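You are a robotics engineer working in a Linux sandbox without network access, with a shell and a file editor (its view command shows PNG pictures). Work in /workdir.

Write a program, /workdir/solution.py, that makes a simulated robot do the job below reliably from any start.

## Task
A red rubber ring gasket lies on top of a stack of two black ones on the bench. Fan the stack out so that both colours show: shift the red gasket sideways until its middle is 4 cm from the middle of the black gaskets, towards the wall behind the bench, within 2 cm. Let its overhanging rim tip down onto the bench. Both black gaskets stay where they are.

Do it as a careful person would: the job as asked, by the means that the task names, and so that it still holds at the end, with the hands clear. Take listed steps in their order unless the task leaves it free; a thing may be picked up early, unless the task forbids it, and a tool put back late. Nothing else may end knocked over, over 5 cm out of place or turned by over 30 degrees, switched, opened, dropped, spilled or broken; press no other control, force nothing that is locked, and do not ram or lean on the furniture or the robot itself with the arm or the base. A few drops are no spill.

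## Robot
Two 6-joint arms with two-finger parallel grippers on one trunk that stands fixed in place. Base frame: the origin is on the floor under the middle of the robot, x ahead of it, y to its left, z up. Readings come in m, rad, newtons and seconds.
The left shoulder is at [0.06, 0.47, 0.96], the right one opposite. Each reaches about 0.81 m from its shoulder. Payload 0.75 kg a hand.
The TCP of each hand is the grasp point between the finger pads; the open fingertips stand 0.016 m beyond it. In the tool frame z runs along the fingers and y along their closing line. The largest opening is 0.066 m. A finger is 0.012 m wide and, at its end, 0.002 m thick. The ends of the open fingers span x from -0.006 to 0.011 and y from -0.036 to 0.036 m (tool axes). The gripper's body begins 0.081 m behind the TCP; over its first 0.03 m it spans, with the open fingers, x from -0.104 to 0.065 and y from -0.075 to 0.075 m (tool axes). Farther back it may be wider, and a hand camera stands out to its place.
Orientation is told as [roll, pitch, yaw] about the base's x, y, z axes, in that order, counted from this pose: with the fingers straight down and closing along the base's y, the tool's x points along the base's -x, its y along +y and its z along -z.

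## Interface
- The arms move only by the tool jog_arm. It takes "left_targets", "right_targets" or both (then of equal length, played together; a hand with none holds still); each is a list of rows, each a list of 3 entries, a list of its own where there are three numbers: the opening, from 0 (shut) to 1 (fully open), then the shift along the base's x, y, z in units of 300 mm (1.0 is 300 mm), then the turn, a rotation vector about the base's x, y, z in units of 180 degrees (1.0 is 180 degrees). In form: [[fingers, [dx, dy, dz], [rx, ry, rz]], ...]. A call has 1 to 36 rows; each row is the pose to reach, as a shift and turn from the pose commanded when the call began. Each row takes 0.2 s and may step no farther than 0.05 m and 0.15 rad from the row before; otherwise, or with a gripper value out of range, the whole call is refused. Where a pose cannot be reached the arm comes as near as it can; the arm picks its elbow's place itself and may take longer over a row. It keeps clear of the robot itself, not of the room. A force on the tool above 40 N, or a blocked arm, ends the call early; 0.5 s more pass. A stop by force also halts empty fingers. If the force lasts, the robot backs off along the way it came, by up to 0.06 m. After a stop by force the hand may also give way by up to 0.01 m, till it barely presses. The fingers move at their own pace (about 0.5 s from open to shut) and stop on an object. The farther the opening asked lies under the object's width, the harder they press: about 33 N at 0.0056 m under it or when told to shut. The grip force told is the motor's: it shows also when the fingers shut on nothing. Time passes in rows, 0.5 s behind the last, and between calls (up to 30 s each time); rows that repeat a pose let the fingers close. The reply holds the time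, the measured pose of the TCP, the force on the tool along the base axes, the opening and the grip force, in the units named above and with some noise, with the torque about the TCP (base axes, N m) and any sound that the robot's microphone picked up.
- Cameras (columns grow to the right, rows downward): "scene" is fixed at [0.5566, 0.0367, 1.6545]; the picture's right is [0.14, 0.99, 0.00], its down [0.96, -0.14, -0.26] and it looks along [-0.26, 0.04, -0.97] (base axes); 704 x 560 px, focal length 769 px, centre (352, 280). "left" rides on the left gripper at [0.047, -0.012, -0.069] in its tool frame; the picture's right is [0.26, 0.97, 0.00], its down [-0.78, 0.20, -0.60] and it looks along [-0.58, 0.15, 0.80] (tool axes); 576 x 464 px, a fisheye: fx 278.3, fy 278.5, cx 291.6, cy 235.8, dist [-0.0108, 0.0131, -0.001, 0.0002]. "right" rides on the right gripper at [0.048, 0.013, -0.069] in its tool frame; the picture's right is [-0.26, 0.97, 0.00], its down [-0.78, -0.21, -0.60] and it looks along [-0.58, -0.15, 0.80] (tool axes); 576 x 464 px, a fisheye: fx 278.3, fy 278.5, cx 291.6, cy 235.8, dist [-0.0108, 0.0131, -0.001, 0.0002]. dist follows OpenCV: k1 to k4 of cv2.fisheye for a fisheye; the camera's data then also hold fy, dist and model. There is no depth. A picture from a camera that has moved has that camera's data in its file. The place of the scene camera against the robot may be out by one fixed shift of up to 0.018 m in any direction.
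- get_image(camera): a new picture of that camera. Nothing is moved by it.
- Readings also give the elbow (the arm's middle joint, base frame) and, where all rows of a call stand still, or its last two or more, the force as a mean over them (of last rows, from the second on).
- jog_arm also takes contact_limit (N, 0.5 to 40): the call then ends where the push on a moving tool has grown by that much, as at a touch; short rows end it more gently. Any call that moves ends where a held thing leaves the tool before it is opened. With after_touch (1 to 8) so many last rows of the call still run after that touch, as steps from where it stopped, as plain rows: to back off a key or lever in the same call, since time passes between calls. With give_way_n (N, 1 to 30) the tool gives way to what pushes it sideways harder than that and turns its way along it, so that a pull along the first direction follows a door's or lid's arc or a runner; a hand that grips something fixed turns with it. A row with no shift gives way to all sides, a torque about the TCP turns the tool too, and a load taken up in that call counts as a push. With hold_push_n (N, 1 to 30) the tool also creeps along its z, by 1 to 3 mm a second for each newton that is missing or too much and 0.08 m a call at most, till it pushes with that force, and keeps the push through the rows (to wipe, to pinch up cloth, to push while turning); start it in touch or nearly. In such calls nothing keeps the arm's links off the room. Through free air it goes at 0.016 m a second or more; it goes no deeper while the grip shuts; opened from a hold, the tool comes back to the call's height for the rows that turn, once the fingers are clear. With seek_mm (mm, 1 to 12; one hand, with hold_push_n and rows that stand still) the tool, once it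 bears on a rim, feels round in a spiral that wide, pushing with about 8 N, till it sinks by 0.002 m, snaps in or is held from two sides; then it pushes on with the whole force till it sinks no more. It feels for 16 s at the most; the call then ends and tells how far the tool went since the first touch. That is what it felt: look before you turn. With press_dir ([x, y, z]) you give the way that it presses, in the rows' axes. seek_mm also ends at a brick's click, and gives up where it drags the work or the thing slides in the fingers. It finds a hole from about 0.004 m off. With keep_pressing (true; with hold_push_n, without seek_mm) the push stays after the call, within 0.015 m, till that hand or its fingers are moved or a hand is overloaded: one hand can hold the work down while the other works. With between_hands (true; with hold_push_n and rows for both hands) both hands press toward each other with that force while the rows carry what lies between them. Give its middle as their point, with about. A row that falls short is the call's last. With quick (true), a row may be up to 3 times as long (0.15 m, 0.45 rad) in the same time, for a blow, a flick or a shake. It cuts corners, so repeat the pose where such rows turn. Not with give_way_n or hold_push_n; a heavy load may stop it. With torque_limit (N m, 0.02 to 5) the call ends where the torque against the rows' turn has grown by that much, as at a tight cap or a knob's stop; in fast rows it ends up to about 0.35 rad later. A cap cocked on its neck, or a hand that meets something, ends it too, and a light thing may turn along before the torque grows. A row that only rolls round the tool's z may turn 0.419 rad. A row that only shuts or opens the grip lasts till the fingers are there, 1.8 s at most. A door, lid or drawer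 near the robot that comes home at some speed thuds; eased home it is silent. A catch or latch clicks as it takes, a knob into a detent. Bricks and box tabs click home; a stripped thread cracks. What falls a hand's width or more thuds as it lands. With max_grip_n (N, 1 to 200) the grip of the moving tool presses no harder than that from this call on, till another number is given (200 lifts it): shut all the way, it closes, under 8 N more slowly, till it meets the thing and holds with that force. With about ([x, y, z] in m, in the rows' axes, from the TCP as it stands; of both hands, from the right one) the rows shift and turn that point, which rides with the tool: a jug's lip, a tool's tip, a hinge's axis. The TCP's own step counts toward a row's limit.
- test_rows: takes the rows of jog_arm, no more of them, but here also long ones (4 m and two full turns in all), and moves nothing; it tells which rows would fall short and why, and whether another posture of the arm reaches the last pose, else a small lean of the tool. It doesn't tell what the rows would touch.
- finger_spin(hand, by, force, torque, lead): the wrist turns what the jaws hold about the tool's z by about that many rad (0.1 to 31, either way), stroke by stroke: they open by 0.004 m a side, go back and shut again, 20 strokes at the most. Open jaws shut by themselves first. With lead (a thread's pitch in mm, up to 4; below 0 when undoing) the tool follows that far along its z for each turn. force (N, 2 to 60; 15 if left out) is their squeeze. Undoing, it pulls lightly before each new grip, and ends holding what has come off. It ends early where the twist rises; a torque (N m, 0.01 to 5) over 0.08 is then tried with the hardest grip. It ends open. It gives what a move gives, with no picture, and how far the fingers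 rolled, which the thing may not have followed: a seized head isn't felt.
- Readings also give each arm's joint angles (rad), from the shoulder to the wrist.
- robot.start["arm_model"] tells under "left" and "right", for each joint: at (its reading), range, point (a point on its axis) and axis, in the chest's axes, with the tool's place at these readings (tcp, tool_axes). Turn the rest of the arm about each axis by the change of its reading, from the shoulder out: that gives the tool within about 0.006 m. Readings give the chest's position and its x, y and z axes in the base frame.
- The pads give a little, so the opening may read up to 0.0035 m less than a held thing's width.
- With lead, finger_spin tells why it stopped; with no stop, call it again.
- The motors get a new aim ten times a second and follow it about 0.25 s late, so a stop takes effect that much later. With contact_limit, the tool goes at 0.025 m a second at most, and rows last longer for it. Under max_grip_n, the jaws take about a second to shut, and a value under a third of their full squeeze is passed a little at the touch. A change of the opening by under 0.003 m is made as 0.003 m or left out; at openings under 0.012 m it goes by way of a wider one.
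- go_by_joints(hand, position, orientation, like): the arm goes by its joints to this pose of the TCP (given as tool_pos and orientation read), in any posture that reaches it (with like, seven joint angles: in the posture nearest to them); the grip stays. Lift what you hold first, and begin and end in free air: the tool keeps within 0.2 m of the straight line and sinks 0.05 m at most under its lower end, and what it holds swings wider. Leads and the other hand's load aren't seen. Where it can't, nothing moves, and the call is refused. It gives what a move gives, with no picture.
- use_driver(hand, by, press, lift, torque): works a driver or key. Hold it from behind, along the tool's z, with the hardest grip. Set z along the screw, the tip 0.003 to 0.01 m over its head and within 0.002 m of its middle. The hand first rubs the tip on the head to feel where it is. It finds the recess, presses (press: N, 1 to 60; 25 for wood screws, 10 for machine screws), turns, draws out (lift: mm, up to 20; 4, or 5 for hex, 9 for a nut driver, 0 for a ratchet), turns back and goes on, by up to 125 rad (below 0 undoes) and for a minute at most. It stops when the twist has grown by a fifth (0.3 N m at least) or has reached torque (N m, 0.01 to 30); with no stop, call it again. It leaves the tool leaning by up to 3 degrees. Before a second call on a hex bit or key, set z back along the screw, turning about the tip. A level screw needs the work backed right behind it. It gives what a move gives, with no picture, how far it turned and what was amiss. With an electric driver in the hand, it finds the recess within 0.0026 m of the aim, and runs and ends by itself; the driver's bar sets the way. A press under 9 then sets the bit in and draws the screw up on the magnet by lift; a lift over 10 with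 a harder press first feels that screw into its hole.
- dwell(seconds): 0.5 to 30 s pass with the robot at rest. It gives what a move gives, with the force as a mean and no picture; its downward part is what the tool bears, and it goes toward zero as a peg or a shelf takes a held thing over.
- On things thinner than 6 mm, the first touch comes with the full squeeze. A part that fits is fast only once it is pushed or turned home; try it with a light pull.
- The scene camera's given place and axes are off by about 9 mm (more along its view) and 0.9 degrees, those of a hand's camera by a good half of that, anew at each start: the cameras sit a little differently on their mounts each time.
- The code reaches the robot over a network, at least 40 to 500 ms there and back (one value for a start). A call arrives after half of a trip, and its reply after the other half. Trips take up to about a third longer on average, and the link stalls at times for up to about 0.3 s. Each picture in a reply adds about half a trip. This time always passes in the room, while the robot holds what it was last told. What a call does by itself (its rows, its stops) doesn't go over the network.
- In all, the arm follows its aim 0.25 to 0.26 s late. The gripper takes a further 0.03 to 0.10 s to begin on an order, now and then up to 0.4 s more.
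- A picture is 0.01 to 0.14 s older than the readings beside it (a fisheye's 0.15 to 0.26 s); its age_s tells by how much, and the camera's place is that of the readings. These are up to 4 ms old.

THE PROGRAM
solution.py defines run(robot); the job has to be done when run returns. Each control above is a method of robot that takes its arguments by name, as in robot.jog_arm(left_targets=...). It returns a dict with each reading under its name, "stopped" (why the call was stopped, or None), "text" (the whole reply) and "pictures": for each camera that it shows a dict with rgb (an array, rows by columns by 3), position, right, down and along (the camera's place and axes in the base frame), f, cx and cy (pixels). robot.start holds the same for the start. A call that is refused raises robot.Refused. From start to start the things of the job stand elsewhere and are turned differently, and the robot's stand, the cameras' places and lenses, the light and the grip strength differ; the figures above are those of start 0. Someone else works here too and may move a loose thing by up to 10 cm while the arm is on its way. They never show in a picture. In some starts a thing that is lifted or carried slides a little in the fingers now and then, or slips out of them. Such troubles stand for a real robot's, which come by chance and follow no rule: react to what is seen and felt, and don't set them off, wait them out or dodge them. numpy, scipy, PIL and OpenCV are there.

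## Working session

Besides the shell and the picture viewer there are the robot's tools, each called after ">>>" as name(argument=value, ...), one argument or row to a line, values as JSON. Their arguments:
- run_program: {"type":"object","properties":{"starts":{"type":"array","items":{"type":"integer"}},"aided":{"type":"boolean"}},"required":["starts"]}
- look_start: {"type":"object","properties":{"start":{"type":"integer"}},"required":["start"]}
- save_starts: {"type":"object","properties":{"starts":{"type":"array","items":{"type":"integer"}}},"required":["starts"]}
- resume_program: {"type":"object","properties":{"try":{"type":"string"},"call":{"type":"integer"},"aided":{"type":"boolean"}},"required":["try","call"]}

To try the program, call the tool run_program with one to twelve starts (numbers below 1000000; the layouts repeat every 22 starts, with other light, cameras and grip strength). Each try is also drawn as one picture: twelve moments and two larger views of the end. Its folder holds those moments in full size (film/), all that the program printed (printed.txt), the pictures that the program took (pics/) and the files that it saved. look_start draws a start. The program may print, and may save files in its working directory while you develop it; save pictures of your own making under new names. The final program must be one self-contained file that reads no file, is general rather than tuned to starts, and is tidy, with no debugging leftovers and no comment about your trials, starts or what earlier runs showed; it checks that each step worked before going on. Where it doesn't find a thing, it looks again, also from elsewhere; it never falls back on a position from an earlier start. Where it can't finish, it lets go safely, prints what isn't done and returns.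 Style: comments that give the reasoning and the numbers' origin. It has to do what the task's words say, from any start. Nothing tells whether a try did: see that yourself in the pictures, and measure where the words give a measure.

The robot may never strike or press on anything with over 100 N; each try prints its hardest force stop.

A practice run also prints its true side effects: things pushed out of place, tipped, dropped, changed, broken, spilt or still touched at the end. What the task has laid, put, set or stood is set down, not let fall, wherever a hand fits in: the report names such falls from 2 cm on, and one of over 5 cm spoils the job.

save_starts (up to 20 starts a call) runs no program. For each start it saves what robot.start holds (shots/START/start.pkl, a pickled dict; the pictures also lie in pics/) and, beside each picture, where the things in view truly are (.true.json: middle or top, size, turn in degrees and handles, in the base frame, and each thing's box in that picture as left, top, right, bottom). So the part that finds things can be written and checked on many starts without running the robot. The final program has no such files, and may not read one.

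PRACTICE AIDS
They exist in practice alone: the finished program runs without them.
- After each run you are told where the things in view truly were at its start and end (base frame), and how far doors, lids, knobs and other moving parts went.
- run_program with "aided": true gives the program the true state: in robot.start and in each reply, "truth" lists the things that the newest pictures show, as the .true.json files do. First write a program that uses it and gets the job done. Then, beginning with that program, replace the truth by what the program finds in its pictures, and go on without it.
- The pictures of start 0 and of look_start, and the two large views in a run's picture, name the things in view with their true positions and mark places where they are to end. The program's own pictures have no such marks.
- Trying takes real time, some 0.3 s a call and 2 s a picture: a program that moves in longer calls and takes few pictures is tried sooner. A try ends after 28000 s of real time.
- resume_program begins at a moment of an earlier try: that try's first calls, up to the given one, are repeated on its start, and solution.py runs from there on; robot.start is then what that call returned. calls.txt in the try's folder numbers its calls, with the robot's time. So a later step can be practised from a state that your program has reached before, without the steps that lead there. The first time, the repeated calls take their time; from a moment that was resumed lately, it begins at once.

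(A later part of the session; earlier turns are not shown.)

>>> run_program(
  starts=[13,18,6,11,19],
)

```text
start 13: the program ran to its end; ended at 194 s after 163 calls; force stops 0; side effects: none; picture: runs/011_start13/film.png
truly, at the start (base frame, m): flange gasket middle [0.46, 0.05, 0.913], turned 90.0 degrees; refrigeration bench top [0.398, -0.01, 0.9], turned -90.0 degrees; filter drier middle [0.402, 0.289, 0.911], turned -100.0 degrees; flange gasket middle [0.46, 0.05, 0.908], turned 90.0 degrees; flange gasket middle [0.46, 0.05, 0.902], turned 90.0 degrees; used pump impeller middle [0.468, -0.21, 0.907], turned 165.0 degrees; refrigerant valve middle [0.66, 0.219, 1.1], turned to -0.0 degrees (shut 0.0, open 90.0); ultrasonic bath timer dial middle [0.593, -0.315, 0.948], turned to -0.0 degrees (shut 0.0, open 120.0); copper drawer middle [0.442, 0.37, 0.723], slid to 0.0 (shut 0.0, open 0.368); vacuum valve middle [0.66, 0.4, 1.122], turned to -0.0 degrees (shut 0.0, open 90.0)
truly, at the end (base frame, m): flange gasket middle [0.501, 0.052, 0.91], turned 86.0 degrees; refrigeration bench top [0.398, -0.01, 0.9], turned -90.0 degrees; filter drier middle [0.402, 0.289, 0.911], turned -100.0 degrees; used pump impeller middle [0.468, -0.21, 0.907], turned 165.0 degrees; flange gasket middle [0.458, 0.051, 0.908], turned 91.0 degrees; flange gasket middle [0.458, 0.051, 0.902], turned 91.0 degrees; ultrasonic bath timer dial middle [0.593, -0.315, 0.948], turned to -0.0 degrees (shut 0.0, open 120.0); ultrasonic bath start button middle [0.604, -0.38, 0.95], slid to -0.0 (shut 0.0, open 0.003); copper drawer middle [0.442, 0.37, 0.723], slid to 0.0 (shut 0.0, open 0.368)
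truly, parts that move: refrigerant valve turns from 0 (shut) to 90 (open) degrees: -0 at the start, -0 to -0 on the way, -0 at the end; ultrasonic bath timer dial turns from 0 (shut) to 120 (open) degrees: -0 at the start, -0 to -0 on the way, -0 at the end; copper drawer slides from 0 (shut) to 368 (open) mm: 0 at the start, 0 to 0 on the way, 0 at the end; vacuum valve turns from 0 (shut) to 90 (open) degrees: -0 at the start, -0 to -0 on the way, -0 at the end; bearings drawer slides from 0 (shut) to 368 (open) mm: 0 at the start, 0 to 0 on the way, 0 at the end; ultrasonic bath start button slides from 0 (shut) to 3 (open) mm: -0 at the start, -0 to -0 on the way, -0 at the end
STAGE ('red', (-0.058, -0.055, 0))
Done: the red gasket lies -57 mm towards the wall from the black ones and 59 mm aside, with its rim on the bench.
STAGE done (-0.058, -0.055, 0)
Setback: the arm stopped: stopped in row 3 (right hand): the held thing left the tool; the commanded pose is now the measured one.
Done: the red gasket lies 45 mm towards the wall from the black ones and 2 mm aside, with its rim on the bench.

start 18: the program ran to its end; ended at 69 s after 54 calls; force stops 0; side effects: none; picture: runs/011_start18/film.png
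truly, at the start (base frame, m): flange gasket middle [0.46, 0.05, 0.913], turned 90.0 degrees; refrigeration bench top [0.398, -0.01, 0.9], turned -90.0 degrees; filter drier middle [0.402, 0.289, 0.911], turned -100.0 degrees; flange gasket middle [0.46, 0.05, 0.908], turned 90.0 degrees; flange gasket middle [0.46, 0.05, 0.902], turned 90.0 degrees; used pump impeller middle [0.52, -0.21, 0.907], turned 165.0 degrees; ultrasonic bath timer dial middle [0.593, -0.315, 0.948], turned to -0.0 degrees (shut 0.0, open 120.0); refrigerant valve middle [0.66, 0.219, 1.1], turned to -0.0 degrees (shut 0.0, open 90.0); copper drawer middle [0.442, 0.37, 0.723], slid to 0.0 (shut 0.0, open 0.368); vacuum valve middle [0.66, 0.4, 1.122], turned to -0.0 degrees (shut 0.0, open 90.0); ultrasonic bath lid middle [0.728, -0.3, 1.073], turned -90.0 degrees; bearings drawer middle [0.442, -0.39, 0.723], slid to 0.0 (shut 0.0, open 0.368)
truly, at the end (base frame, m): flange gasket middle [0.501, 0.049, 0.91], turned 92.0 degrees; refrigeration bench top [0.398, -0.01, 0.9], turned -90.0 degrees; filter drier middle [0.402, 0.289, 0.911], turned -100.0 degrees; used pump impeller middle [0.52, -0.21, 0.907], turned 165.0 degrees; flange gasket middle [0.46, 0.05, 0.908], turned 90.0 degrees; ultrasonic bath timer dial middle [0.593, -0.315, 0.948], turned to -0.0 degrees (shut 0.0, open 120.0); flange gasket middle [0.46, 0.05, 0.902], turned 90.0 degrees; ultrasonic bath start button middle [0.604, -0.38, 0.95], slid to -0.0 (shut 0.0, open 0.003); refrigerant valve middle [0.66, 0.219, 1.1], turned to -0.0 degrees (shut 0.0, open 90.0); copper drawer middle [0.442, 0.37, 0.723], slid to 0.0 (shut 0.0, open 0.368); bearings drawer middle [0.442, -0.39, 0.723], slid to 0.0 (shut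 0.0, open 0.368); ultrasonic bath lid middle [0.728, -0.3, 1.073], turned -90.0 degrees
truly, parts that move: ultrasonic bath timer dial turns from 0 (shut) to 120 (open) degrees: -0 at the start, -0 to -0 on the way, -0 at the end; refrigerant valve turns from 0 (shut) to 90 (open) degrees: -0 at the start, -0 to -0 on the way, -0 at the end; copper drawer slides from 0 (shut) to 368 (open) mm: 0 at the start, 0 to 0 on the way, 0 at the end; vacuum valve turns from 0 (shut) to 90 (open) degrees: -0 at the start, -0 to -0 on the way, -0 at the end; bearings drawer slides from 0 (shut) to 368 (open) mm: 0 at the start, 0 to 0 on the way, 0 at the end; ultrasonic bath start button slides from 0 (shut) to 3 (open) mm: -0 at the start, -0 to -0 on the way, -0 at the end
STAGE ('place', (0, -0.1, 0))
STAGE wrong place [ 0.  -0.1  0. ]
Done: the red gasket lies 42 mm towards the wall from the black ones and 2 mm aside, with its rim on the bench.

start 6: the program ran to its end; ended at 327 s after 258 calls; force stops 0; side effects: none; picture: runs/011_start6/film.png
truly, at the start (base frame, m): flange gasket middle [0.46, 0.05, 0.913], turned 90.0 degrees; refrigeration bench top [0.398, -0.01, 0.9], turned -90.0 degrees; used pump impeller middle [0.473, -0.21, 0.907], turned 165.0 degrees; filter drier middle [0.402, 0.289, 0.911], turned -100.0 degrees; flange gasket middle [0.46, 0.05, 0.908], turned 90.0 degrees; flange gasket middle [0.46, 0.05, 0.902], turned 90.0 degrees; ultrasonic bath timer dial middle [0.593, -0.315, 0.948], turned to -0.0 degrees (shut 0.0, open 120.0); refrigerant valve middle [0.66, 0.219, 1.1], turned to -0.0 degrees (shut 0.0, open 90.0); vacuum valve middle [0.66, 0.4, 1.122], turned to -0.0 degrees (shut 0.0, open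 90.0); ultrasonic bath lid middle [0.728, -0.3, 1.073], turned -90.0 degrees; copper drawer middle [0.442, 0.37, 0.723], slid to 0.0 (shut 0.0, open 0.368); bearings drawer middle [0.442, -0.39, 0.723], slid to 0.0 (shut 0.0, open 0.368)
truly, at the end (base frame, m): flange gasket middle [0.501, 0.054, 0.91], turned 85.0 degrees; refrigeration bench top [0.398, -0.01, 0.9], turned -90.0 degrees; filter drier middle [0.402, 0.289, 0.911], turned -100.0 degrees; used pump impeller middle [0.473, -0.21, 0.907], turned 165.0 degrees; flange gasket middle [0.46, 0.051, 0.908], turned 91.0 degrees; flange gasket middle [0.46, 0.051, 0.902], turned 91.0 degrees; ultrasonic bath timer dial middle [0.593, -0.315, 0.948], turned to -0.0 degrees (shut 0.0, open 120.0); ultrasonic bath start button middle [0.604, -0.38, 0.95], slid to -0.0 (shut 0.0, open 0.003); refrigerant valve middle [0.66, 0.219, 1.1], turned to -0.0 degrees (shut 0.0, open 90.0); copper drawer middle [0.442, 0.37, 0.723], slid to 0.0 (shut 0.0, open 0.368); ultrasonic bath lid middle [0.728, -0.3, 1.073], turned -90.0 degrees; bearings drawer middle [0.442, -0.39, 0.723], slid to 0.0 (shut 0.0, open 0.368)
truly, parts that move: ultrasonic bath timer dial turns from 0 (shut) to 120 (open) degrees: -0 at the start, -0 to -0 on the way, -0 at the end; refrigerant valve turns from 0 (shut) to 90 (open) degrees: -0 at the start, -0 to -0 on the way, -0 at the end; vacuum valve turns from 0 (shut) to 90 (open) degrees: -0 at the start, -0 to -0 on the way, -0 at the end; copper drawer slides from 0 (shut) to 368 (open) mm: 0 at the start, 0 to 0 on the way, 0 at the end; bearings drawer slides from 0 (shut) to 368 (open) mm: 0 at the start, 0 to 0 on the way, 0 at the end; lab balance tare button slides from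 0 (shut) to 2 (open) mm: -0 at the start, -0 to -0 on the way, -0 at the end; ultrasonic bath start button slides from 0 (shut) to 3 (open) mm: -0 at the start, -0 to -0 on the way, -0 at the end
STAGE ('red', (0.0, -0.1, 0))
Done: the red gasket lies 1 mm towards the wall from the black ones and 106 mm aside, with its rim on the bench.
STAGE done (0.0, -0.1, 0)
Setback: the pinch did not take the red gasket alone.
Setback: the pinch did not take the red gasket alone.
Setback: the arm stopped: stopped in row 3 (right hand): the held thing left the tool; the commanded pose is now the measured one.
Setback: the pinch did not take the red gasket alone.
Done: the red gasket lies 39 mm towards the wall from the black ones and 5 mm aside, with its rim on the bench.

start 11: the program ran to its end; ended at 304 s after 244 calls; force stops 0; side effects: none; picture: runs/011_start11/film.png
truly, at the start (base frame, m): flange gasket middle [0.51, 0.1, 0.913], turned 90.0 degrees; refrigeration bench top [0.448, 0.04, 0.9], turned -90.0 degrees; used pump impeller middle [0.513, -0.16, 0.907], turned 165.0 degrees; filter drier middle [0.452, 0.339, 0.911], turned -100.0 degrees; flange gasket middle [0.51, 0.1, 0.908], turned 90.0 degrees; flange gasket middle [0.51, 0.1, 0.902], turned 90.0 degrees; ultrasonic bath timer dial middle [0.643, -0.265, 0.948], turned to -0.0 degrees (shut 0.0, open 120.0); refrigerant valve middle [0.71, 0.269, 1.1], turned to -0.0 degrees (shut 0.0, open 90.0)
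truly, at the end (base frame, m): flange gasket middle [0.588, 0.09, 0.91], turned 83.0 degrees; refrigeration bench top [0.448, 0.04, 0.9], turned -90.0 degrees; filter drier middle [0.452, 0.339, 0.911], turned -100.0 degrees; used pump impeller middle [0.513, -0.16, 0.907], turned 165.0 degrees; flange gasket middle [0.509, 0.101, 0.907], turned 90.0 degrees; flange gasket middle [0.509, 0.101, 0.902], turned 90.0 degrees; ultrasonic bath timer dial middle [0.643, -0.265, 0.948], turned to -0.0 degrees (shut 0.0, open 120.0); ultrasonic bath start button middle [0.654, -0.33, 0.95], slid to -0.0 (shut 0.0, open 0.003); refrigerant valve middle [0.71, 0.269, 1.1], turned to -0.0 degrees (shut 0.0, open 90.0); bearings drawer middle [0.493, -0.34, 0.723], slid to 0.0 (shut 0.0, open 0.368); balance pan middle [0.62, -0.56, 0.993], turned -90.0 degrees
truly, parts that move: ultrasonic bath timer dial turns from 0 (shut) to 120 (open) degrees: -0 at the start, -0 to -0 on the way, -0 at the end; refrigerant valve turns from 0 (shut) to 90 (open) degrees: -0 at the start, -0 to -0 on the way, -0 at the end; ultrasonic bath start button slides from 0 (shut) to 3 (open) mm: -0 at the start, -0 to -0 on the way, -0 at the end; lab balance tare button slides from 0 (shut) to 2 (open) mm: -0 at the start, -0 to -0 on the way, -0 at the end; bearings drawer slides from 0 (shut) to 368 (open) mm: 0 at the start, 0 to 0 on the way, 0 at the end; copper drawer slides from 0 (shut) to 368 (open) mm: 0 at the start, 0 to 0 on the way, 0 at the end; vacuum valve turns from 0 (shut) to 90 (open) degrees: -0 at the start, -0 to -0 on the way, -0 at the end
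STAGE ('red', (0.02, -0.095, 0))
Done: the red gasket lies 25 mm towards the wall from the black ones and 102 mm aside, with its rim on the bench.
STAGE done (0.02, -0.095, 0)
Setback: the red gasket has been moved.
Setback: the pinch did not take the red gasket alone.
Setback: the red gasket has been moved.
Setback: the red gasket has been moved.
Setback: the red gasket has been moved.
Setback: the red gasket has been moved.
Setback: the red gasket has been moved.
Not done: the red gasket is 36 mm from its place.

start 19: the program ran to its end; ended at 65 s after 53 calls; force stops 0; side effects: none; picture: runs/011_start19/film.png
truly, at the start (base frame, m): flange gasket middle [0.46, 0.05, 0.913], turned 90.0 degrees; refrigeration bench top [0.398, -0.01, 0.9], turned -90.0 degrees; filter drier middle [0.402, 0.289, 0.911], turned -100.0 degrees; flange gasket middle [0.46, 0.05, 0.908], turned 90.0 degrees; flange gasket middle [0.46, 0.05, 0.902], turned 90.0 degrees; refrigerant valve middle [0.66, 0.219, 1.1], turned to -0.0 degrees (shut 0.0, open 90.0); vacuum valve middle [0.66, 0.4, 1.122], turned to -0.0 degrees (shut 0.0, open 90.0); used pump impeller middle [0.398, -0.394, 0.907], turned 165.0 degrees; copper drawer middle [0.442, 0.37, 0.723], slid to 0.0 (shut 0.0, open 0.368); ultrasonic bath timer dial middle [0.593, -0.315, 0.948], turned to -0.0 degrees (shut 0.0, open 120.0)
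truly, at the end (base frame, m): flange gasket middle [0.5, 0.05, 0.91], turned 91.0 degrees; refrigeration bench top [0.398, -0.01, 0.9], turned -90.0 degrees; filter drier middle [0.402, 0.289, 0.911], turned -100.0 degrees; used pump impeller middle [0.398, -0.394, 0.907], turned 165.0 degrees; flange gasket middle [0.46, 0.05, 0.907], turned 90.0 degrees; flange gasket middle [0.46, 0.05, 0.902], turned 90.0 degrees; ultrasonic bath timer dial middle [0.593, -0.315, 0.948], turned to -0.0 degrees (shut 0.0, open 120.0); ultrasonic bath start button middle [0.604, -0.38, 0.95], slid to -0.0 (shut 0.0, open 0.003); refrigerant valve middle [0.66, 0.219, 1.1], turned to -0.0 degrees (shut 0.0, open 90.0); copper drawer middle [0.442, 0.37, 0.723], slid to 0.0 (shut 0.0, open 0.368); bearings drawer middle [0.442, -0.39, 0.723], slid to 0.0 (shut 0.0, open 0.368)
truly, parts that move: refrigerant valve turns from 0 (shut) to 90 (open) degrees: -0 at the start, -0 to -0 on the way, -0 at the end; vacuum valve turns from 0 (shut) to 90 (open) degrees: -0 at the start, -0 to -0 on the way, -0 at the end; copper drawer slides from 0 (shut) to 368 (open) mm: 0 at the start, 0 to 0 on the way, 0 at the end; ultrasonic bath timer dial turns from 0 (shut) to 120 (open) degrees: -0 at the start, -0 to -0 on the way, -0 at the end; ultrasonic bath start button slides from 0 (shut) to 3 (open) mm: -0 at the start, -0 to -0 on the way, -0 at the end; bearings drawer slides from 0 (shut) to 368 (open) mm: 0 at the start, 0 to 0 on the way, 0 at the end
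STAGE ('none',)
Done: the red gasket lies 41 mm towards the wall from the black ones and 2 mm aside, with its rim on the bench.
```

```bash
cd /workdir && awk '/STAGE done/{s=1} s' runs/011_start11/log.txt | sed -E 's/ +/ /g' | cut -c1-170 | head -150
```

```text
STAGE done (0.02, -0.095, 0)
 tip left [1.4, -17.36, 83.18] lean 3 level [0. 0. 0.]
 tip right [-7.75, -18.86, 94.65] lean 0 level [0. 0. 0.]
 89.5 l park cmd [-0.4 -1.2 -8.9] got [ 1.5 -2.4 -4.8] F [10.9, -10.8, 9.2] w 0.0658 0.1 
 93.5 r survey cmd [ 174.2 200.7 -104.5] got [ 168.2 197.2 -108.6] F [-12.3, -11.5, -1.8] w 0.066 0.1 
 tip right [-7.82, -18.95, 94.84] lean 41 level [0. 0. 0.]
 depth -69.38 out -118.4 across -32.2 off [ 28.3 -87.3] head -16.5 below -6.5 n [-1.2 -1.3] black [505.6 92.2 919. ] cover 1.00 0.38 
 depth -69.38 out -116.3 across -32.4 off [ 24.8 -95.4] head -10.4 below -0.4 n [-0. -0.] black [506.6 97.7 907.7] cover 1.00 0.32 
 98.2 r park cmd [-169. -197.8 104.5] got [-163.1 -193.3 101.8] F [0.7, 0.9, -8.4] w 0.066 0.2 
101.7 l survey cmd [ 153.3 -174.4 -114.1] got [ 146.2 -167.6 -114.2] F [-13.0, 9.7, -2.1] w 0.0658 0.0 
 tip left None lean 38 level [0. 0. 0.]
104.5 l survey cmd [ 76.7 -90.7 49. ] got [ 81.2 -91.6 46. ] F [-17.6, 18.7, -7.2] w 0.0658 0.1 
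 tip left None lean 42 level [0. 0. 0.]
106.8 l survey cmd [-55.4 36.1 -62. ] got [-54.9 33.7 -78.1] F [14.8, -15.1, -0.8] w 0.0658 0.0 
 tip left [1.4, -17.44, 83.16] lean 41 level [0. 0. 0.]
 depth -34.12 out -91.0 across -33.6 off [ 23.7 -98.8] head -10.4 below -0.4 n [-0.7 0.3] black [499.4 103.3 914.2] cover 0.99 0.99 
 depth -34.12 out -90.6 across -33.5 off [ 23. -98.8] head -10.2 below -0.2 n [-0. 0.] black [499.2 103.6 912.4] cover 0.99 0.99 
110.0 l pinch cmd [ 93. -34.2 0.3] got [ 89.2 -33.1 14.9] F [-19.5, 14.8, -2.6] w 0.0342 0.1 
 depth -48.66 out 2.3 across -2.3 off [-26.5 -79.7] head -13.7 below -3.7 n [0.2 0.2] black [547.6 86.1 915.9] cover 0.79 0.21 
112.0 l pinch cmd [ 1.7 1.5 -12. ] got [ 3.4 -1. -3.6] F [4.1, -4.6, 6.6] w 0.0302 0.0 
 depth -45.25 out 6.0 across -1.0 off [-26.5 -79.3] head -13.8 below -3.8 n [0.3 0.2] black [547.6 86.1 915.9] cover 0.79 0.21 STALE
114.0 l pinch cmd [ 0.3 0.2 -12. ] got [ 0. 0.6 -12.9] F [3.5, -4.9, 6.7] w 0.0302 0.1 
 depth -32.42 out 5.6 across -0.2 off [-26.5 -79.7] head -13.7 below -3.7 n [0.3 0.2] black [547.6 86.1 915.9] cover 0.86 0.21 STALE
115.8 l pinch cmd [ -0.3 -0.2 -12. ] got [ -0.2 0.7 -12.4] F [2.5, -2.1, 6.3] w 0.0302 0.1 
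 depth -19.91 out 4.9 across 0.3 off [-26.7 -79.6] head -14.1 below -4.1 n [0.3 0.2] black [547.6 86.1 915.9] cover 0.92 0.21 STALE
117.8 l pinch cmd [ -0.6 -0.5 -12. ] got [ 0.1 -0.2 -10.2] F [4.3, -4.4, 7.4] w 0.0302 0.0 
 depth -9.78 out 5.1 across 0.3 off [-26.8 -79.8] head -13.8 below -3.8 n [0.3 0.3] black [547.6 86.1 915.9] cover 0.81 0.21 STALE
119.7 l pinch cmd [-0.6 -0.5 -7.2] got [-0.1 0.3 -9.4] F [5.4, -4.2, 5.7] w 0.0302 0.0 
 depth 0.12 out 4.6 across 0.4 off [-26.7 -79.9] head -13.8 below -3.8 n [0.4 0.2] black [547.6 86.1 915.9] cover 0.62 0.21 STALE
121.8 l pinch cmd [-0.6 -0.5 -0.8] got [-0.4 0.5 -1.8] F [-1.9, 3.0, 4.7] w 0.0302 0.0 
 depth 1.59 out 4.2 across 0.4 off [-26.5 -79.6] head -13.7 below -3.7 n [0.4 0.3] black [547.6 86.1 915.9] cover 0.61 0.21 STALE
123.7 l pinch cmd [0. 0. 4.] got [-0.4 0.1 -0.8] F [-6.4, 7.5, 0.6] w 0.0302 0.2 
 depth 2.50 out 3.6 across 0.3 off [-26.6 -79.8] head -13.6 below -3.6 n [0.4 0.3] black [547.6 86.1 915.9] cover 0.61 0.21 STALE
126.6 l pinch cmd [0. 0. 0.] got [-0.8 0.2 -1. ] F [-0.6, 1.6, 3.2] w 0.0143 12.9 
 depth 3.36 out 2.6 across -0.8 off [-26.1 -79.8] head -13.5 below -3.5 n [0.6 0.3] black [547.6 86.1 915.9] cover 0.57 0.21 STALE
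128.7 l shift cmd [ 0.4 -0.4 3. ] got [-0.2 -0.1 0. ] F [-16.4, 15.1, -2.0] w 0.0143 12.7 
 depth 3.36 out 2.6 across -0.8 off [-26.4 -79.8] head -13.4 below -3.4 n [0.6 0.3] black [547.6 86.1 915.9] cover 0.57 0.21 STALE
130.7 l shift cmd [ 0.4 -0.4 3. ] got [-0.4 -0.1 0.2] F [-14.3, 13.2, -3.2] w 0.0143 12.9 
 depth 3.36 out 2.6 across -0.8 off [-26.8 -79.6] head -13.5 below -3.5 n [0.8 0.1] black [547.6 86.1 915.9] cover 0.57 0.21 STALE
132.7 l shift cmd [ 0.4 -0.4 3. ] got [ 1.1 -0.9 3.5] F [-16.0, 14.9, -2.8] w 0.0143 12.7 
 depth 3.38 out 2.6 across -0.7 off [-25.6 -80.4] head -9.7 below 0.3 n [0.5 0.3] black [547.6 86.1 915.9] cover 0.81 0.21 STALE
134.6 l shift cmd [ 0.4 -0.4 3. ] got [-0.1 0. 1.1] F [-14.9, 14.0, -2.7] w 0.0143 12.4 
 depth 3.36 out 2.6 across -0.7 off [-25.8 -80.8] head -8.8 below 1.2 n [0.6 0.2] black [547.6 86.1 915.9] cover 0.83 0.21 STALE
136.6 l shift cmd [ 0.4 -0.4 3. ] got [ 0.2 -0.5 2.9] F [-14.6, 13.4, -5.1] w 0.0143 12.4 
 depth 3.38 out 2.6 across -0.7 off [-25.5 -81. ] head -6.4 below 3.6 n [ 0.7 -0. ] black [547.6 86.1 915.9] cover 0.79 0.21 STALE
138.6 l shift cmd [ 0.4 -0.4 3. ] got [ 0.6 -0.8 3.3] F [-16.4, 14.1, -4.6] w 0.0143 12.5 
 depth 3.36 out 2.6 across -0.7 off [-25. -82.] head -2.6 below 7.4 n [0.7 0. ] black [547.6 86.1 915.9] cover 0.82 0.21 STALE
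140.5 l shift cmd [ 0.4 -0.4 3. ] got [-0.1 -0.6 3.9] F [-16.7, 14.6, -3.7] w 0.0139 16.0 
 depth 3.58 out 4.4 across -0.7 off [-26.3 -81.2] head 0.1 below 10.1 n [-0.8 -1.5] black [547.6 86.1 915.9] cover 0.81 0.21 STALE
142.6 l shift cmd [ 0.4 -0.4 3. ] got [ 1.5 -0.7 4.8] F [-17.4, 15.4, -3.9] w 0.0139 15.5 
 depth 3.56 out 4.3 across -0.7 off [-25.1 -82.1] head 4.6 below 14.6 n [-1. -1.4] black [547.6 86.1 915.9] cover 0.85 0.21 STALE
144.5 l shift cmd [5. 6.3 0.4] got [3.7 4.1 0.6] F [-18.4, 14.3, -3.4] w 0.0139 16.0 
 depth 3.61 out 4.4 across -0.8 off [-21.1 -77.8] head 5.3 below 15.3 n [-1. -1.4] black [547.6 86.1 915.9] cover 0.86 0.21 STALE
146.6 l shift cmd [ 4.9 6.3 -0.3] got [5.4 5.3 0.7] F [-3.3, 1.5, 1.4] w 0.0139 15.4 
 depth 3.63 out 4.4 across -0.8 off [-15.6 -72.1] head 5.8 below 15.8 n [-1.2 -1.3] black [547.6 86.1 915.9] cover 0.88 0.21 STALE
148.8 l shift cmd [ 4.9 6.3 -0.8] got [ 5.5 6.2 -0.1] F [0.6, -2.7, 1.2] w 0.0139 16.3 
 depth 3.61 out 4.4 across -0.7 off [-10.3 -66.1] head 5.8 below 7.5 n [-1.3 -1.2] black [547.6 86.1 915.9] cover 0.85 0.21 STALE
150.7 l shift cmd [ 4.8 6.4 -0.8] got [4.7 5.7 0. ] F [9.4, -9.8, 3.1] w 0.0139 15.7 
 depth 3.58 out 4.9 across -0.8 off [ -8.6 -71.6] head -3.0 below 7.0 n [-1.3 -1.2] black [550.5 97.3 924.2] cover 0.86 0.21 
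152.8 l shift cmd [ 0.4 -0.3 3. ] got [-0.6 0.7 -1.2] F [-12.4, 9.6, -3.0] w 0.0139 15.7 
 depth 3.60 out 4.7 across -0.8 off [ -4.1 -69.1] head -7.6 below 2.4 n [-1.1 -1.4] black [545.5 95.5 928.2] cover 0.85 0.26 
154.8 l shift cmd [ 0.4 -0.3 3. ] got [-0.3 0.9 0.5] F [-15.9, 11.2, -5.1] w 0.0139 15.2 
 depth 3.59 out 4.5 across -0.8 off [ 1.5 -65.6] head -11.4 below -9.5 n [-0.8 -1.6] black [539.8 93.2 932.4] cover 0.86 0.25 
156.8 l shift cmd [ 0.4 -0.3 3. ] got [ 0.8 -0.4 2.8] F [-15.9, 12.3, -4.7] w 0.0139 16.2 
 depth 3.58 out 4.5 across -0.8 off [ 2.6 -64.5] head -9.9 below -8.1 n [-0.8 -1.6] black [539. 91.5 933.8] cover 0.86 0.24 
158.8 l shift cmd [ 0.4 -0.3 3. ] got [ 0.7 -0.3 3.6] F [-16.7, 13.4, -4.6] w 0.0139 16.3 
 depth 3.60 out 4.5 across -0.8 off [ 3.4 -64.8] head -6.4 below -4.7 n [-0.9 -1.5] black [539. 91.5 933.8] cover 0.86 0.24 STALE
161.1 l shift cmd [ 0.4 -0.3 3. ] got [0.9 0.3 3.3] F [-16.7, 13.1, -5.1] w 0.0139 15.8 
 depth 3.59 out 4.5 across -0.7 off [ 4.4 -64.6] head -3.4 below -1.5 n [-1.2 -1.7] black [539. 91.5 933.8] cover 0.85 0.24 STALE
163.2 l shift cmd [ 0.4 -0.3 3. ] got [-0.2 0. 0.9] F [-16.2, 12.1, -4.0] w 0.0139 16.0 
 depth 3.59 out 4.6 across -0.8 off [ 4.3 -64.5] head -2.6 below -0.5 n [-1.1 -1.9] black [539. 91.5 933.8] cover 0.85 0.24 STALE
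165.4 l shift cmd [ 0.4 -0.3 3. ] got [ 0.8 -0.4 3.9] F [-15.8, 12.1, -5.5] w 0.0139 16.7 
 depth 3.58 out 4.6 across -0.7 off [ 5. -65.] head 1.4 below 3.3 n [-1.1 -1.7] black [539. 91.5 933.8] cover 0.86 0.24 STALE
167.5 l shift cmd [ 0.4 -0.3 3. ] got [ 0.2 -0.1 2.7] F [-15.2, 12.1, -5.4] w 0.0139 15.6 
 depth 3.60 out 4.6 across -0.8 off [ 5. -65.1] head 4.0 below 6.0 n [-1.1 -1.9] black [539. 91.5 933.8] cover 0.86 0.24 STALE
169.6 l shift cmd [3.8 7. 1. ] got [4.6 5.1 0.6] F [-3.1, 1.5, -1.6] w 0.0139 16.3 
 depth 3.61 out 4.6 across -0.7 off [ 9.7 -60. ] head 4.6 below 6.4 n [-1.2 -1.9] black [539. 91.5 933.8] cover 0.86 0.24 STALE
171.8 l shift cmd [3.6 7.1 0.4] got [4.4 5.8 0.1] F [14.3, -12.2, 2.5] w 0.0139 15.7 
 depth 3.60 out 4.6 across -0.8 off [ 14. -54.4] head 4.4 below 5.8 n [-1.2 -1.8] black [539. 91.5 933.8] cover 0.86 0.24 STALE
173.8 l shift cmd [3.5 7.2 0.6] got [ 2.6 8.6 -6.6] F [20.4, -15.0, 2.0] w 0.0139 16.3 
 depth 3.54 out 4.6 across -0.7 off [ 16.6 -45.6] head -1.5 below 0.1 n [-0.6 -2.2] black [539. 91.5 933.8] cover 0.88 0.24 STALE
176.0 l shift cmd [ 0.4 -0.3 3. ] got [-0.7 0.6 -0.1] F [-7.2, 5.1, -6.2] w 0.0139 15.9 
 depth 3.56 out 4.6 across -0.8 off [ 15.7 -44.7] head -2.0 below -0.2 n [-0.3 -2.4] black [539. 91.5 933.8] cover 0.88 0.24 STALE
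178.0 l shift cmd [ 0.4 -0.3 3. ] got [0.3 0. 2.6] F [-8.9, 5.8, -8.4] w 0.0139 15.9 
 depth 3.57 out 4.6 across -0.8 off [ 16.1 -44.8] head 1.1 below 2.8 n [-0.4 -2.4] black [539. 91.5 933.8] cover 0.88 0.24 STALE
179.9 l shift cmd [ 0.4 -0.3 3. ] got [ 0.8 -0.4 5.2] F [-11.3, 7.7, -7.5] w 0.0139 15.7 
 depth 3.56 out 4.6 across -0.8 off [ 16.9 -45.1] head 6.0 below 7.8 n [-0.5 -2.3] black [539. 91.5 933.8] cover 0.89 0.24 STALE
182.0 l shift cmd [ 3.6 7.1 -1. ] got [4.5 4.8 1.3] F [20.4, -15.9, 2.9] w 0.0139 15.8 
 depth 3.57 out 4.7 across -0.8 off [ 21.2 -40.1] head 6.6 below 8.0 n [-0.7 -2.3] black [539. 91.5 933.8] cover 0.88 0.24 STALE
184.0 l shift cmd [ 3.4 7.2 -1.6] got [ 4.5 7.6 -1.7] F [21.0, -14.4, 3.3] w 0.0139 16.1 
 depth 3.58 out 4.7 across -0.8 off [ 25.8 -32.6] head 5.2 below 6.1 n [-0.7 -2.2] black [539. 91.5 933.8] cover 0.88 0.24 STALE
186.1 l shift cmd [ 3.2 7.3 -0.2] got [ 3.2 6.9 -2.9] F [21.7, -15.2, 1.6] w 0.0139 15.7 
 depth 3.59 out 4.7 across -0.8 off [ 28.7 -25.7] head 2.6 below 3.3 n [-0.5 -2.3] black [539. 91.5 933.8] cover 0.88 0.24 STALE
188.1 l shift cmd [3.2 7.3 2.4] got [ 4. 8.3 -1.9] F [26.2, -16.4, 0.0] w 0.0139 16.0 
 depth 3.59 out 4.6 across -0.8 off [ 33.2 -17.3] head 0.7 below 1.2 n [-0.4 -2.3] black [539. 91.5 933.8] cover 0.88 0.24 STALE
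190.1 l shift cmd [ 0.4 -0.3 3. ] got [-1.1 0.9 -0.6] F [5.4, -3.7, -6.4] w 0.0139 15.9 
 depth 3.58 out 4.7 across -0.8 off [ 31.6 -16.7] head 0.3 below 1.1 n [ 0.1 -2.6] black [539. 91.5 933.8] cover 0.88 0.24 STALE
191.9 l shift cmd [ 0.4 -0.3 3. ] got [-0.8 0.2 1.1] F [-2.8, 2.3, -9.3] w 0.0139 16.6 
 depth 3.58 out 4.7 across -0.8 off [ 30.8 -16.1] head 1.1 below 2.0 n [ 0.2 -2.7] black [539. 91.5 933.8] cover 0.88 0.24 STALE
194.0 l shift cmd [ 0.4 -0.3 3. ] got [ 0.9 -0.4 5.6] F [-5.6, 3.6, -8.6] w 0.0139 16.2 
 depth 3.63 out 4.7 across -0.8 off [ 32. -16.7] head 6.9 below 7.6 n [-0. -2.6] black [539. 91.5 933.8] cover 0.86 0.24 STALE
196.0 l shift cmd [ 3.5 7.2 -1.9] got [3.8 5. 1.7] F [6.7, -5.4, -3.1] w 0.0139 15.9 
 depth 3.68 out 4.8 across -0.8 off [ 36. -11.8] head 8.7 below 9.1 n [-0.3 -2.5] black [539. 91.5 933.8] cover 0.86 0.24 STALE
198.1 l shift cmd [ 2.6 7.6 -3.7] got [ 4.4 7.2 -1.9] F [21.9, -12.8, 1.1] w 0.0139 16.4 
 depth 3.68 out 4.8 across -0.9 off [40.5 -4.3] head 6.7 below 6.9 n [-0.4 -2.3] black [539. 91.5 933.8] cover 0.86 0.24 STALE
200.2 l shift cmd [-0.5 4.3 -1.7] got [-0.8 4.4 -4. ] F [27.2, -16.1, 0.4] w 0.0139 16.1 
 depth 3.68 out 4.8 across -0.9 off [39.6 -0. ] head 2.4 below 2.6 n [-0.2 -2.5] black [539. 91.5 933.8] cover 0.88 0.24 STALE
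202.1 l set_down cmd [-0. -0. -1.6] got [-0.1 0.7 -1.5] F [26.2, -15.3, 1.1] w 0.0139 16.0 
 depth 3.66 out 4.8 across -0.9 off [39.2 0.5] head 1.1 below 1.3 n [-0.3 -2.5] black [539. 91.5 933.8] cover 0.88 0.24 STALE
204.1 l set_down cmd [-0. -0. -1.5] got [0.1 0.1 0.4] F [23.6, -14.4, 1.0] w 0.0139 16.0 
 depth 3.65 out 4.8 across -0.8 off [39.1 0.8] head 1.8 below 1.9 n [-0.3 -2.4] black [539. 91.5 933.8] cover 0.88 0.24 STALE
206.1 l set_down cmd [-0. -0. -1.5] got [ 0.1 0.1 -0.6] F [23.5, -14.4, 1.2] w 0.0139 15.8 
 depth 3.66 out 4.8 across -0.8 off [39.3 0.9] head 0.6 below 0.8 n [-0.5 -2.4] black [539. 91.5 933.8] cover 0.88 0.24 STALE
208.1 l let_go cmd [ -0. -0. -33.2] got [ -0.6 0.2 -16.9] F [12.2, -7.9, 5.2] w 0.0139 15.5 
210.1 l let_go cmd [0. 0. 0.] got [-0.2 0.4 -0.5] F [-3.6, 1.9, -1.0] w 0.0299 0.1 
211.7 l let_go cmd [ 0. 0. 60.] got [ 0.5 -0.2 35.7] F [-2.9, 1.6, -9.3] w 0.0299 0.1 
214.2 l survey cmd [-133.9 32.8 49.3] got [-129. 31.7 68.1] F [15.7, -12.6, 3.1] w 0.0659 0.1 
 tip left None lean 44 level [0.3 0.7 0. ]
 depth -129.05 out -115.5 across -59.4 off [ 80.8 -11.4] head -9.5 below 0.5 n [-11.9 -1.2] black [498.7 102.9 912.1] cover 1.00 0.94 
 depth -129.05 out -97.1 across -45.9 off [79.6 -9.1] head -12.7 below -2.7 n [-0.1 -0. ] black [466.1 97.2 890.3] cover 1.00 0.72 
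217.5 l survey cmd [-54.9 6.5 -69.7] got [-56.7 9. -65.4] F [14.7, -12.9, 0.6] w 0.0659 0.0 
 tip left None lean 36 level [-0.9 12.6 -0. ]
 depth -80.57 out -159.0 across -82.8 off [74.2 -4. ] head -9.8 below 0.2 n [-1.2 0.2] black [484.1 91.3 874.8] cover 0.94 0.56 
 depth -80.57 out -157.5 across -82.3 off [74.1 -4.1] head -10.2 below -0.2 n [-0. 0.] black [481.4 91.9 871.3] cover 0.94 0.56 
221.7 l pinch cmd [170.7 -42.7 -46.2] got [166.1 -43.1 -38.8] F [-19.9, 14.4, -1.5] w 0.03 0.1 
 depth -4.68 out -10.6 across -11.5 off [85.7 -1.9] head 25.0 below 35.0 n [-0.2 1.3] black [481.4 91.9 871.3] cover 0.82 0.56 STALE
Setback: the red gasket has been moved.
224.0 l let_go cmd [ 0. 0. 60.] got [ 0.8 0.6 29.9] F [-2.0, 1.4, -8.8] w 0.03 0.0 
226.5 l survey cmd [-147.7 36.8 4.8] got [-144.7 36.6 24.8] F [13.2, -12.4, 1.0] w 0.066 0.0 
 tip left None lean 43 level [-0.7 13.8 -0. ]
 no sight
229.3 l survey cmd [ 89.1 -36.8 7.9] got [ 83.4 -35.2 17.6] F [-14.3, 11.1, -1.4] w 0.066 0.0 
 tip left None lean 49 level [-0.7 13.8 -0. ]
 depth -87.80 out -42.1 across -34.3 off [-9.2 14.3] head 11.7 below 11.7 n [1. 0.5] black [560.7 74.2 871.2] cover 1.00 0.21 
 depth -87.80 out -42.8 across -35.6 off [-7.4 11.8] head 9.4 below 9.4 n [0. 0.] black [561.1 77.8 875.5] cover 1.00 0.22 
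233.1 l pinch cmd [ 54.9 2.3 -53.4] got [ 54.8 2.3 -53.6] F [-10.9, 8.0, 1.9] w 0.03 0.1 
 depth -24.11 out -9.5 across -7.9 off [ 5.4 11.9] head 18.1 below 18.2 n [-1.2 0.8] black [561.1 77.8 875.5] cover 1.00 0.22 STALE
235.3 l pinch cmd [11.6 1. -4.5] got [11.9 -1. -4.1] F [-17.7, 10.9, -1.0] w 0.03 0.1 
 depth -17.34 out 0.0 across -2.3 off [ 6.5 12.8] head 20.5 below 20.6 n [-0.9 0.8] black [561.1 77.8 875.5] cover 0.99 0.22 STALE
237.4 l pinch cmd [ 1.4 1.8 -12. ] got [ 3.1 0.3 -6.9] F [-3.5, 1.2, 4.2] w 0.03 0.0 
 depth -10.02 out 1.2 across -0.9 off [ 8.3 12.4] head 20.9 below 20.9 n [-1.1 0.8] black [561.1 77.8 875.5] cover 0.99 0.22 STALE
239.6 l pinch cmd [ 0.6 0.7 -7.4] got [ 1. 0.3 -6.2] F [4.2, -3.5, 6.3] w 0.03 0.1 
 depth -3.99 out 0.9 across -0.8 off [ 9.6 12.3] head 21.0 below 21.0 n [-1.1 0.8] black [561.1 77.8 875.5] cover 0.94 0.22 STALE
241.7 l pinch cmd [ 0.5 0.6 -3.4] got [-0.1 0.5 -3.9] F [3.1, -3.9, 6.5] w 0.03 0.0 
 depth -0.24 out -0.2 across -1.1 off [10. 12.3] head 20.9 below 20.9 n [-1.2 0.7] black [561.1 77.8 875.5] cover 0.81 0.22 STALE
243.8 l pinch cmd [ 0.7 0.9 -1. ] got [ 0.8 1.9 -3.2] F [-4.0, 0.7, 4.7] w 0.03 0.2 
 depth 3.04 out -1.4 across 0.5 off [10.8 12.3] head 20.8 below 20.8 n [-1.2 0.7] black [561.1 77.8 875.5] cover 0.76 0.22 STALE
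245.9 l pinch cmd [0. 0. 4.] got [-0.3 0.4 -1.1] F [-7.4, 4.4, -0.1] w 0.03 0.1 
 depth 4.20 out -2.3 across 0.5 off [11.1 12.1] head 21.1 below 21.1 n [-1.3 0.7] black [561.1 77.8 875.5] cover 0.75 0.22 STALE
Setback: the pinch did not take the red gasket alone.
```

View /workdir/runs/011_start11/film.png

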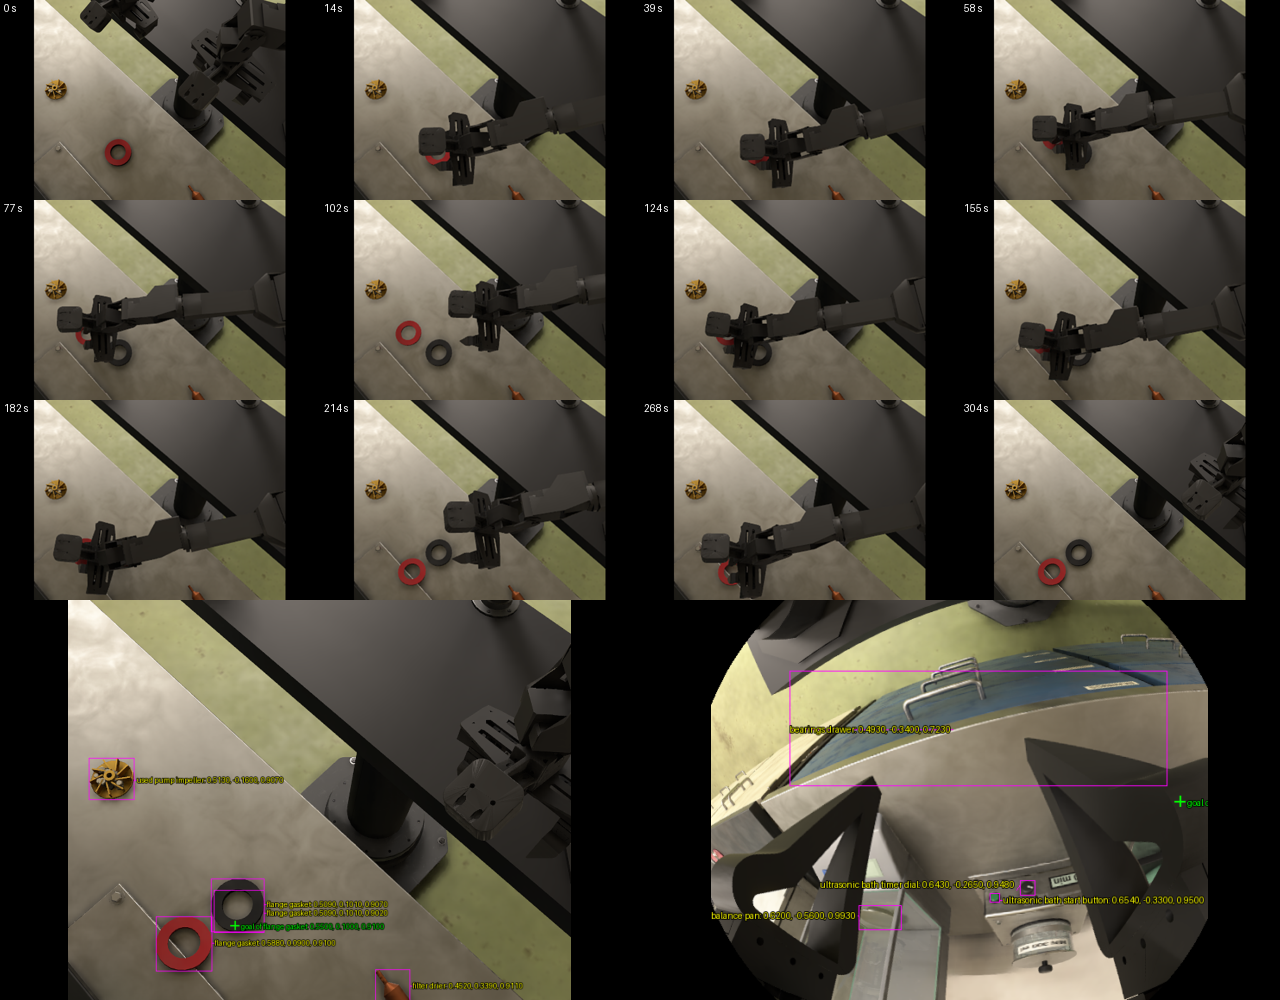

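```bash
cd /workdir && for s in 6 13; do echo "=== $s"; awk '/STAGE done/{s=1} s' runs/011_start$s/log.txt | sed -E 's/ +/ /g; s/ F \[[^]]*\]//' | awk '/Setback|survey|let_go|tip |park/{for(i=n-5;i<n;i++) if(i>p && i>0) print b[i]; print; p=n; n++; next} {b[n++]=$0}' | cut -c1-150; done | head -150
```

```text
=== 6
 tip left [4.91, -15.37, 84.11] lean 3 level [0. 0. 0.]
 tip right [1.1, -14.72, 88.9] lean 0 level [0. 0. 0.]
 95.2 l park cmd [ 0.9 2. -9.4] got [ 2. 1.4 -5.2] w 0.066 0.0 
 98.5 r survey cmd [ 89.1 153.9 -115.4] got [ 87.2 149.4 -113.5] w 0.066 0.0 
 tip right [1.14, -14.75, 88.78] lean 25 level [0. 0. 0.]
 depth -65.80 out -117.8 across -50.3 off [ -3. -96.9] head -20.2 below -10.2 n [ 3. -3.4] black [456.2 45.3 922. ] cover 1.00 0.67 
 depth -65.80 out -117.2 across -53.9 off [ -6.6 -103.4] head -8.7 below 1.3 n [ 0. -0.] black [466.3 44.4 913.8] cover 1.00 0.68 
101.1 r survey cmd [19. 58.9 7.4] got [18.7 57.8 2.9] w 0.066 0.2 
 tip right [1.32, -14.87, 89.04] lean 35 level [-3.4 -3. 0. ]
 depth 1.83 out -0.8 across -0.0 off [ -6.4 -103.6] head -9.9 below 0.1 n [-0.8 -0.3] black [469.6 44.4 917.7] cover 0.90 0.24 STALE
119.1 r pinch cmd [0. 0. 4.] got [-0.2 -0.3 -1.1] w 0.03 0.1 
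 depth 2.87 out -1.4 across 0.2 off [ -6.4 -103.7] head -9.8 below 0.2 n [-0.8 -0.3] black [469.6 44.4 917.7] cover 0.82 0.24 STALE
122.0 r pinch cmd [0. 0. 0.] got [-0.4 -0.5 -0.6] w 0.015 13.0 
 depth 4.18 out -2.5 across -1.2 off [ -5.3 -104.3] head -9.1 below 0.9 n [-0.7 -0.7] black [469.6 44.4 917.7] cover 0.89 0.24 STALE
Setback: the pinch did not take the red gasket alone.
124.3 r let_go cmd [0. 0. 0.] got [ 0. -0.1 -0.3] w 0.03 0.1 
126.2 r let_go cmd [ 0. 0. 60.] got [-0.5 0.2 35.6] w 0.03 0.0 
128.3 r survey cmd [-93.2 7.3 41.3] got [-88.1 11.1 52.9] w 0.066 0.2 
 tip right [1.12, -14.77, 88.87] lean 38 level [-3.2 -3.2 -0. ]
 depth 2.32 out 1.5 across -0.3 off [ -5.5 -104.4] head -10.3 below -0.3 n [-0.9 -0.2] black [469.9 44.6 917.9] cover 0.90 0.29 STALE
146.7 r pinch cmd [0. 0. 4.] got [ 0.1 -0.2 -1.1] w 0.03 0.1 
 depth 3.13 out 1.2 across -0.3 off [ -5.4 -104.5] head -10.1 below -0.1 n [-0.9 -0.2] black [469.9 44.6 917.9] cover 0.86 0.29 STALE
149.5 r pinch cmd [0. 0. 0.] got [-0.8 -0.2 -0.6] w 0.0143 12.9 
 depth 4.01 out 0.5 across -0.7 off [ -5.7 -104.5] head -9.9 below 0.1 n [-0.7 -0.4] black [469.9 44.6 917.9] cover 0.85 0.29 STALE
Setback: the pinch did not take the red gasket alone.
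151.7 r let_go cmd [0. 0. 0.] got [ 0.4 -0.8 -0.5] w 0.0302 0.1 
153.5 r let_go cmd [ 0. 0. 60.] got [-0.1 0.3 35.9] w 0.0302 0.1 
155.7 r survey cmd [-96. 6.1 41.4] got [-90.9 9.9 53.4] w 0.066 0.0 
 tip right [1.22, -14.82, 88.84] lean 39 level [-3.2 -3.3 -0. ]
197.4 r shift cmd [ 3.1 7.4 -5. ] got [ 3.8 6.4 -2.4] w 0.0135 12.5 
 depth 2.89 out 0.7 across -0.5 off [ 4.9 -88.3] head 8.8 below 18.8 n [-0.8 -0.5] black [468.3 43.7 918.3] cover 0.93 0.32 
199.6 r shift cmd [ 3. 7.4 -3.8] got [ 1.5 7.7 -5.3] w 0.0135 12.8 
 depth 2.94 out 0.7 across -0.6 off [ 6.9 -78.3] head 3.2 below 13.2 n [-0.8 -0.5] black [467.8 41.7 918.8] cover 0.93 0.39 
202.4 r shift cmd [3.1 7.4 1.8] got [2.5 9. 2.2] w 0.0 16.6 stopped in row 3 (right hand): the held thing left the tool; the commanded pose is now the
Setback: the arm stopped: stopped in row 3 (right hand): the held thing left the tool; the commanded pose is now the measured one.
204.0 r let_go cmd [0. 0. 0.] got [ 1. -0.5 0. ] w 0.03 0.0 
205.7 r let_go cmd [ 0. 0. 60.] got [ 0.7 0.2 39.1] w 0.03 0.0 
207.9 r survey cmd [-106. -16.3 27.9] got [-101.8 -12.6 42.3] w 0.066 0.1 
 tip right None lean 42 level [-3.2 -3.2 -0. ]
 depth 1.52 out 2.7 across 0.6 off [ 10.7 -77.1] head -9.8 below 0.2 n [-0.6 -0.4] black [467.7 43.5 917.8] cover 0.92 0.24 STALE
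225.0 r pinch cmd [0. 0. 4.] got [-0.2 -0.5 -1.1] w 0.0302 0.1 
 depth 2.87 out 1.8 across 0.7 off [ 10.6 -77. ] head -10.1 below -0.1 n [-0.6 -0.4] black [467.7 43.5 917.8] cover 0.90 0.24 STALE
228.4 r pinch cmd [0. 0. 0.] got [-1.8 0.2 -1.2] w 0.0144 12.7 
 depth 4.09 out 0.1 across -0.6 off [ 11.4 -76.5] head -9.7 below 0.3 n [-0.3 -0.7] black [467.7 43.5 917.8] cover 0.86 0.24 STALE
Setback: the pinch did not take the red gasket alone.
230.8 r let_go cmd [0. 0. 0.] got [ 0.6 -1.1 -0.8] w 0.0294 0.1 
232.6 r let_go cmd [ 0. 0. 60.] got [-0.6 0.7 33.8] w 0.0294 0.1 
234.7 r survey cmd [-103.3 -8.2 43.9] got [-98.6 -4.3 58.5] w 0.066 0.1 
 tip right None lean 43 level [-3.3 -3.3 -0. ]
 depth 2.97 out -0.4 across -0.6 off [41.1 0.9] head 4.1 below 4.1 n [-1.7 -1.1] black [462.1 44.3 917.9] cover 0.92 0.50 
305.7 r set_down cmd [-0. -0. -2.5] got [-0.1 0.2 -1.8] w 0.0136 12.2 
 depth 2.97 out -0.3 across -0.6 off [40.9 1.1] head 2.3 below 2.3 n [-1.8 -1.2] black [462.3 44.4 917.9] cover 0.92 0.40 
307.9 r set_down cmd [-0. -0. -1.5] got [ 0.4 -0.2 -2.6] w 0.0136 12.8 
 depth 2.96 out -0.3 across -0.7 off [41.2 1.1] head 0.1 below 0.1 n [-1.6 -1.1] black [462.5 44.4 917.9] cover 0.92 0.42 
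310.1 r let_go cmd [ -0. -0. -10.1] got [ 1. 1.4 -4.7] w 0.0131 14.6 
311.7 r let_go cmd [0. 0. 0.] got [-0.1 -0.4 -4.6] w 0.0301 0.1 
313.4 r let_go cmd [ 0. 0. 60.] got [-0.8 -0.7 29.7] w 0.0301 0.1 
318.6 r park cmd [-244.2 -308. 144. ] got [-240.6 -303.4 171.4] w 0.066 0.0 
322.2 l survey cmd [ 120.8 -176.2 -98.2] got [ 116.2 -170.6 -99.9] w 0.066 0.0 
 tip left [4.95, -15.4, 83.88] lean 33 level [0. 0. 0.]
 depth -53.91 out -110.8 across -65.9 off [39.1 5.2] head -7.4 below 1.0 n [12.5 -1.6] black [459.2 59.1 905.3] cover 0.99 0.75 
Done: the red gasket lies 39 mm towards the wall from the black ones and 5 mm aside, with its rim on the bench.
326.7 l park cmd [-117.3 171.2 95.7] got [-113.4 166. 92.4] w 0.066 0.1 
=== 13
 tip left [2.72, -17.65, 96.78] lean 2 level [0. 0. 0.]
 tip right [-1.62, -16.09, 87.63] lean 0 level [0. 0. 0.]
 89.7 l park cmd [-3.2 0.8 -7.9] got [-3.7 0.8 -4.4] w 0.066 0.2 
 93.2 r survey cmd [ 60.7 201.8 -117.5] got [ 59.5 195.5 -119.2] w 0.066 0.1 
 tip right [-1.59, -16.08, 87.56] lean 24 level [0. 0. 0.]
 depth 1.98 out -0.5 across -0.4 off [42.7 0.4] head 2.0 below 2.0 n [-0.2 -0.3] black [453.9 49.2 912.3] cover 0.90 0.60 
172.7 r set_down cmd [-0. -0. -1.5] got [ 0.6 0.2 -0.7] w 0.0136 14.3 
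 depth 1.96 out -0.5 across -0.4 off [43.2 0.6] head 1.2 below 1.2 n [-0.3 -0.4] black [454.1 49.3 912.5] cover 0.92 0.60 
174.8 r set_down cmd [-0. -0. -1.5] got [ 0.1 0.2 -0.5] w 0.0136 14.4 
 depth 1.98 out -0.4 across -0.4 off [43.3 0.7] head 0.6 below 0.6 n [-0.4 -0.4] black [453.9 49.1 912.4] cover 0.90 0.58 
177.4 r let_go cmd [ -0. -0. -11.1] got [ 0.8 0.2 -7.9] w 0.0 13.5 stopped in row 3 (right hand): the held thing left the tool; the commanded pose is 
Setback: the arm stopped: stopped in row 3 (right hand): the held thing left the tool; the commanded pose is now the measured one.
179.3 r let_go cmd [0. 0. 0.] got [ 1.9 -1. 1. ] w 0.0299 0.1 
181.0 r let_go cmd [ 0. 0. 60.] got [-0.1 1. 36.5] w 0.0299 0.0 
186.3 r park cmd [-241.9 -315.8 136.8] got [-239.5 -309.2 171.2] w 0.066 0.1 
189.6 l survey cmd [ 115.1 -172. -103.2] got [ 111.2 -165.5 -104.5] w 0.066 0.1 
 tip left [2.74, -17.72, 96.83] lean 30 level [0. 0. 0.]
 depth -43.71 out -125.1 across -61.0 off [45.3 -1.9] head -12.3 below -2.9 n [11.8 0.9] black [458.5 48.7 912.2] cover 0.93 0.82 
Done: the red gasket lies 45 mm towards the wall from the black ones and 2 mm aside, with its rim on the bench.
193.9 l park cmd [-110.7 165.5 101. ] got [-107.3 158.4 96.6] w 0.066 0.2 
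```

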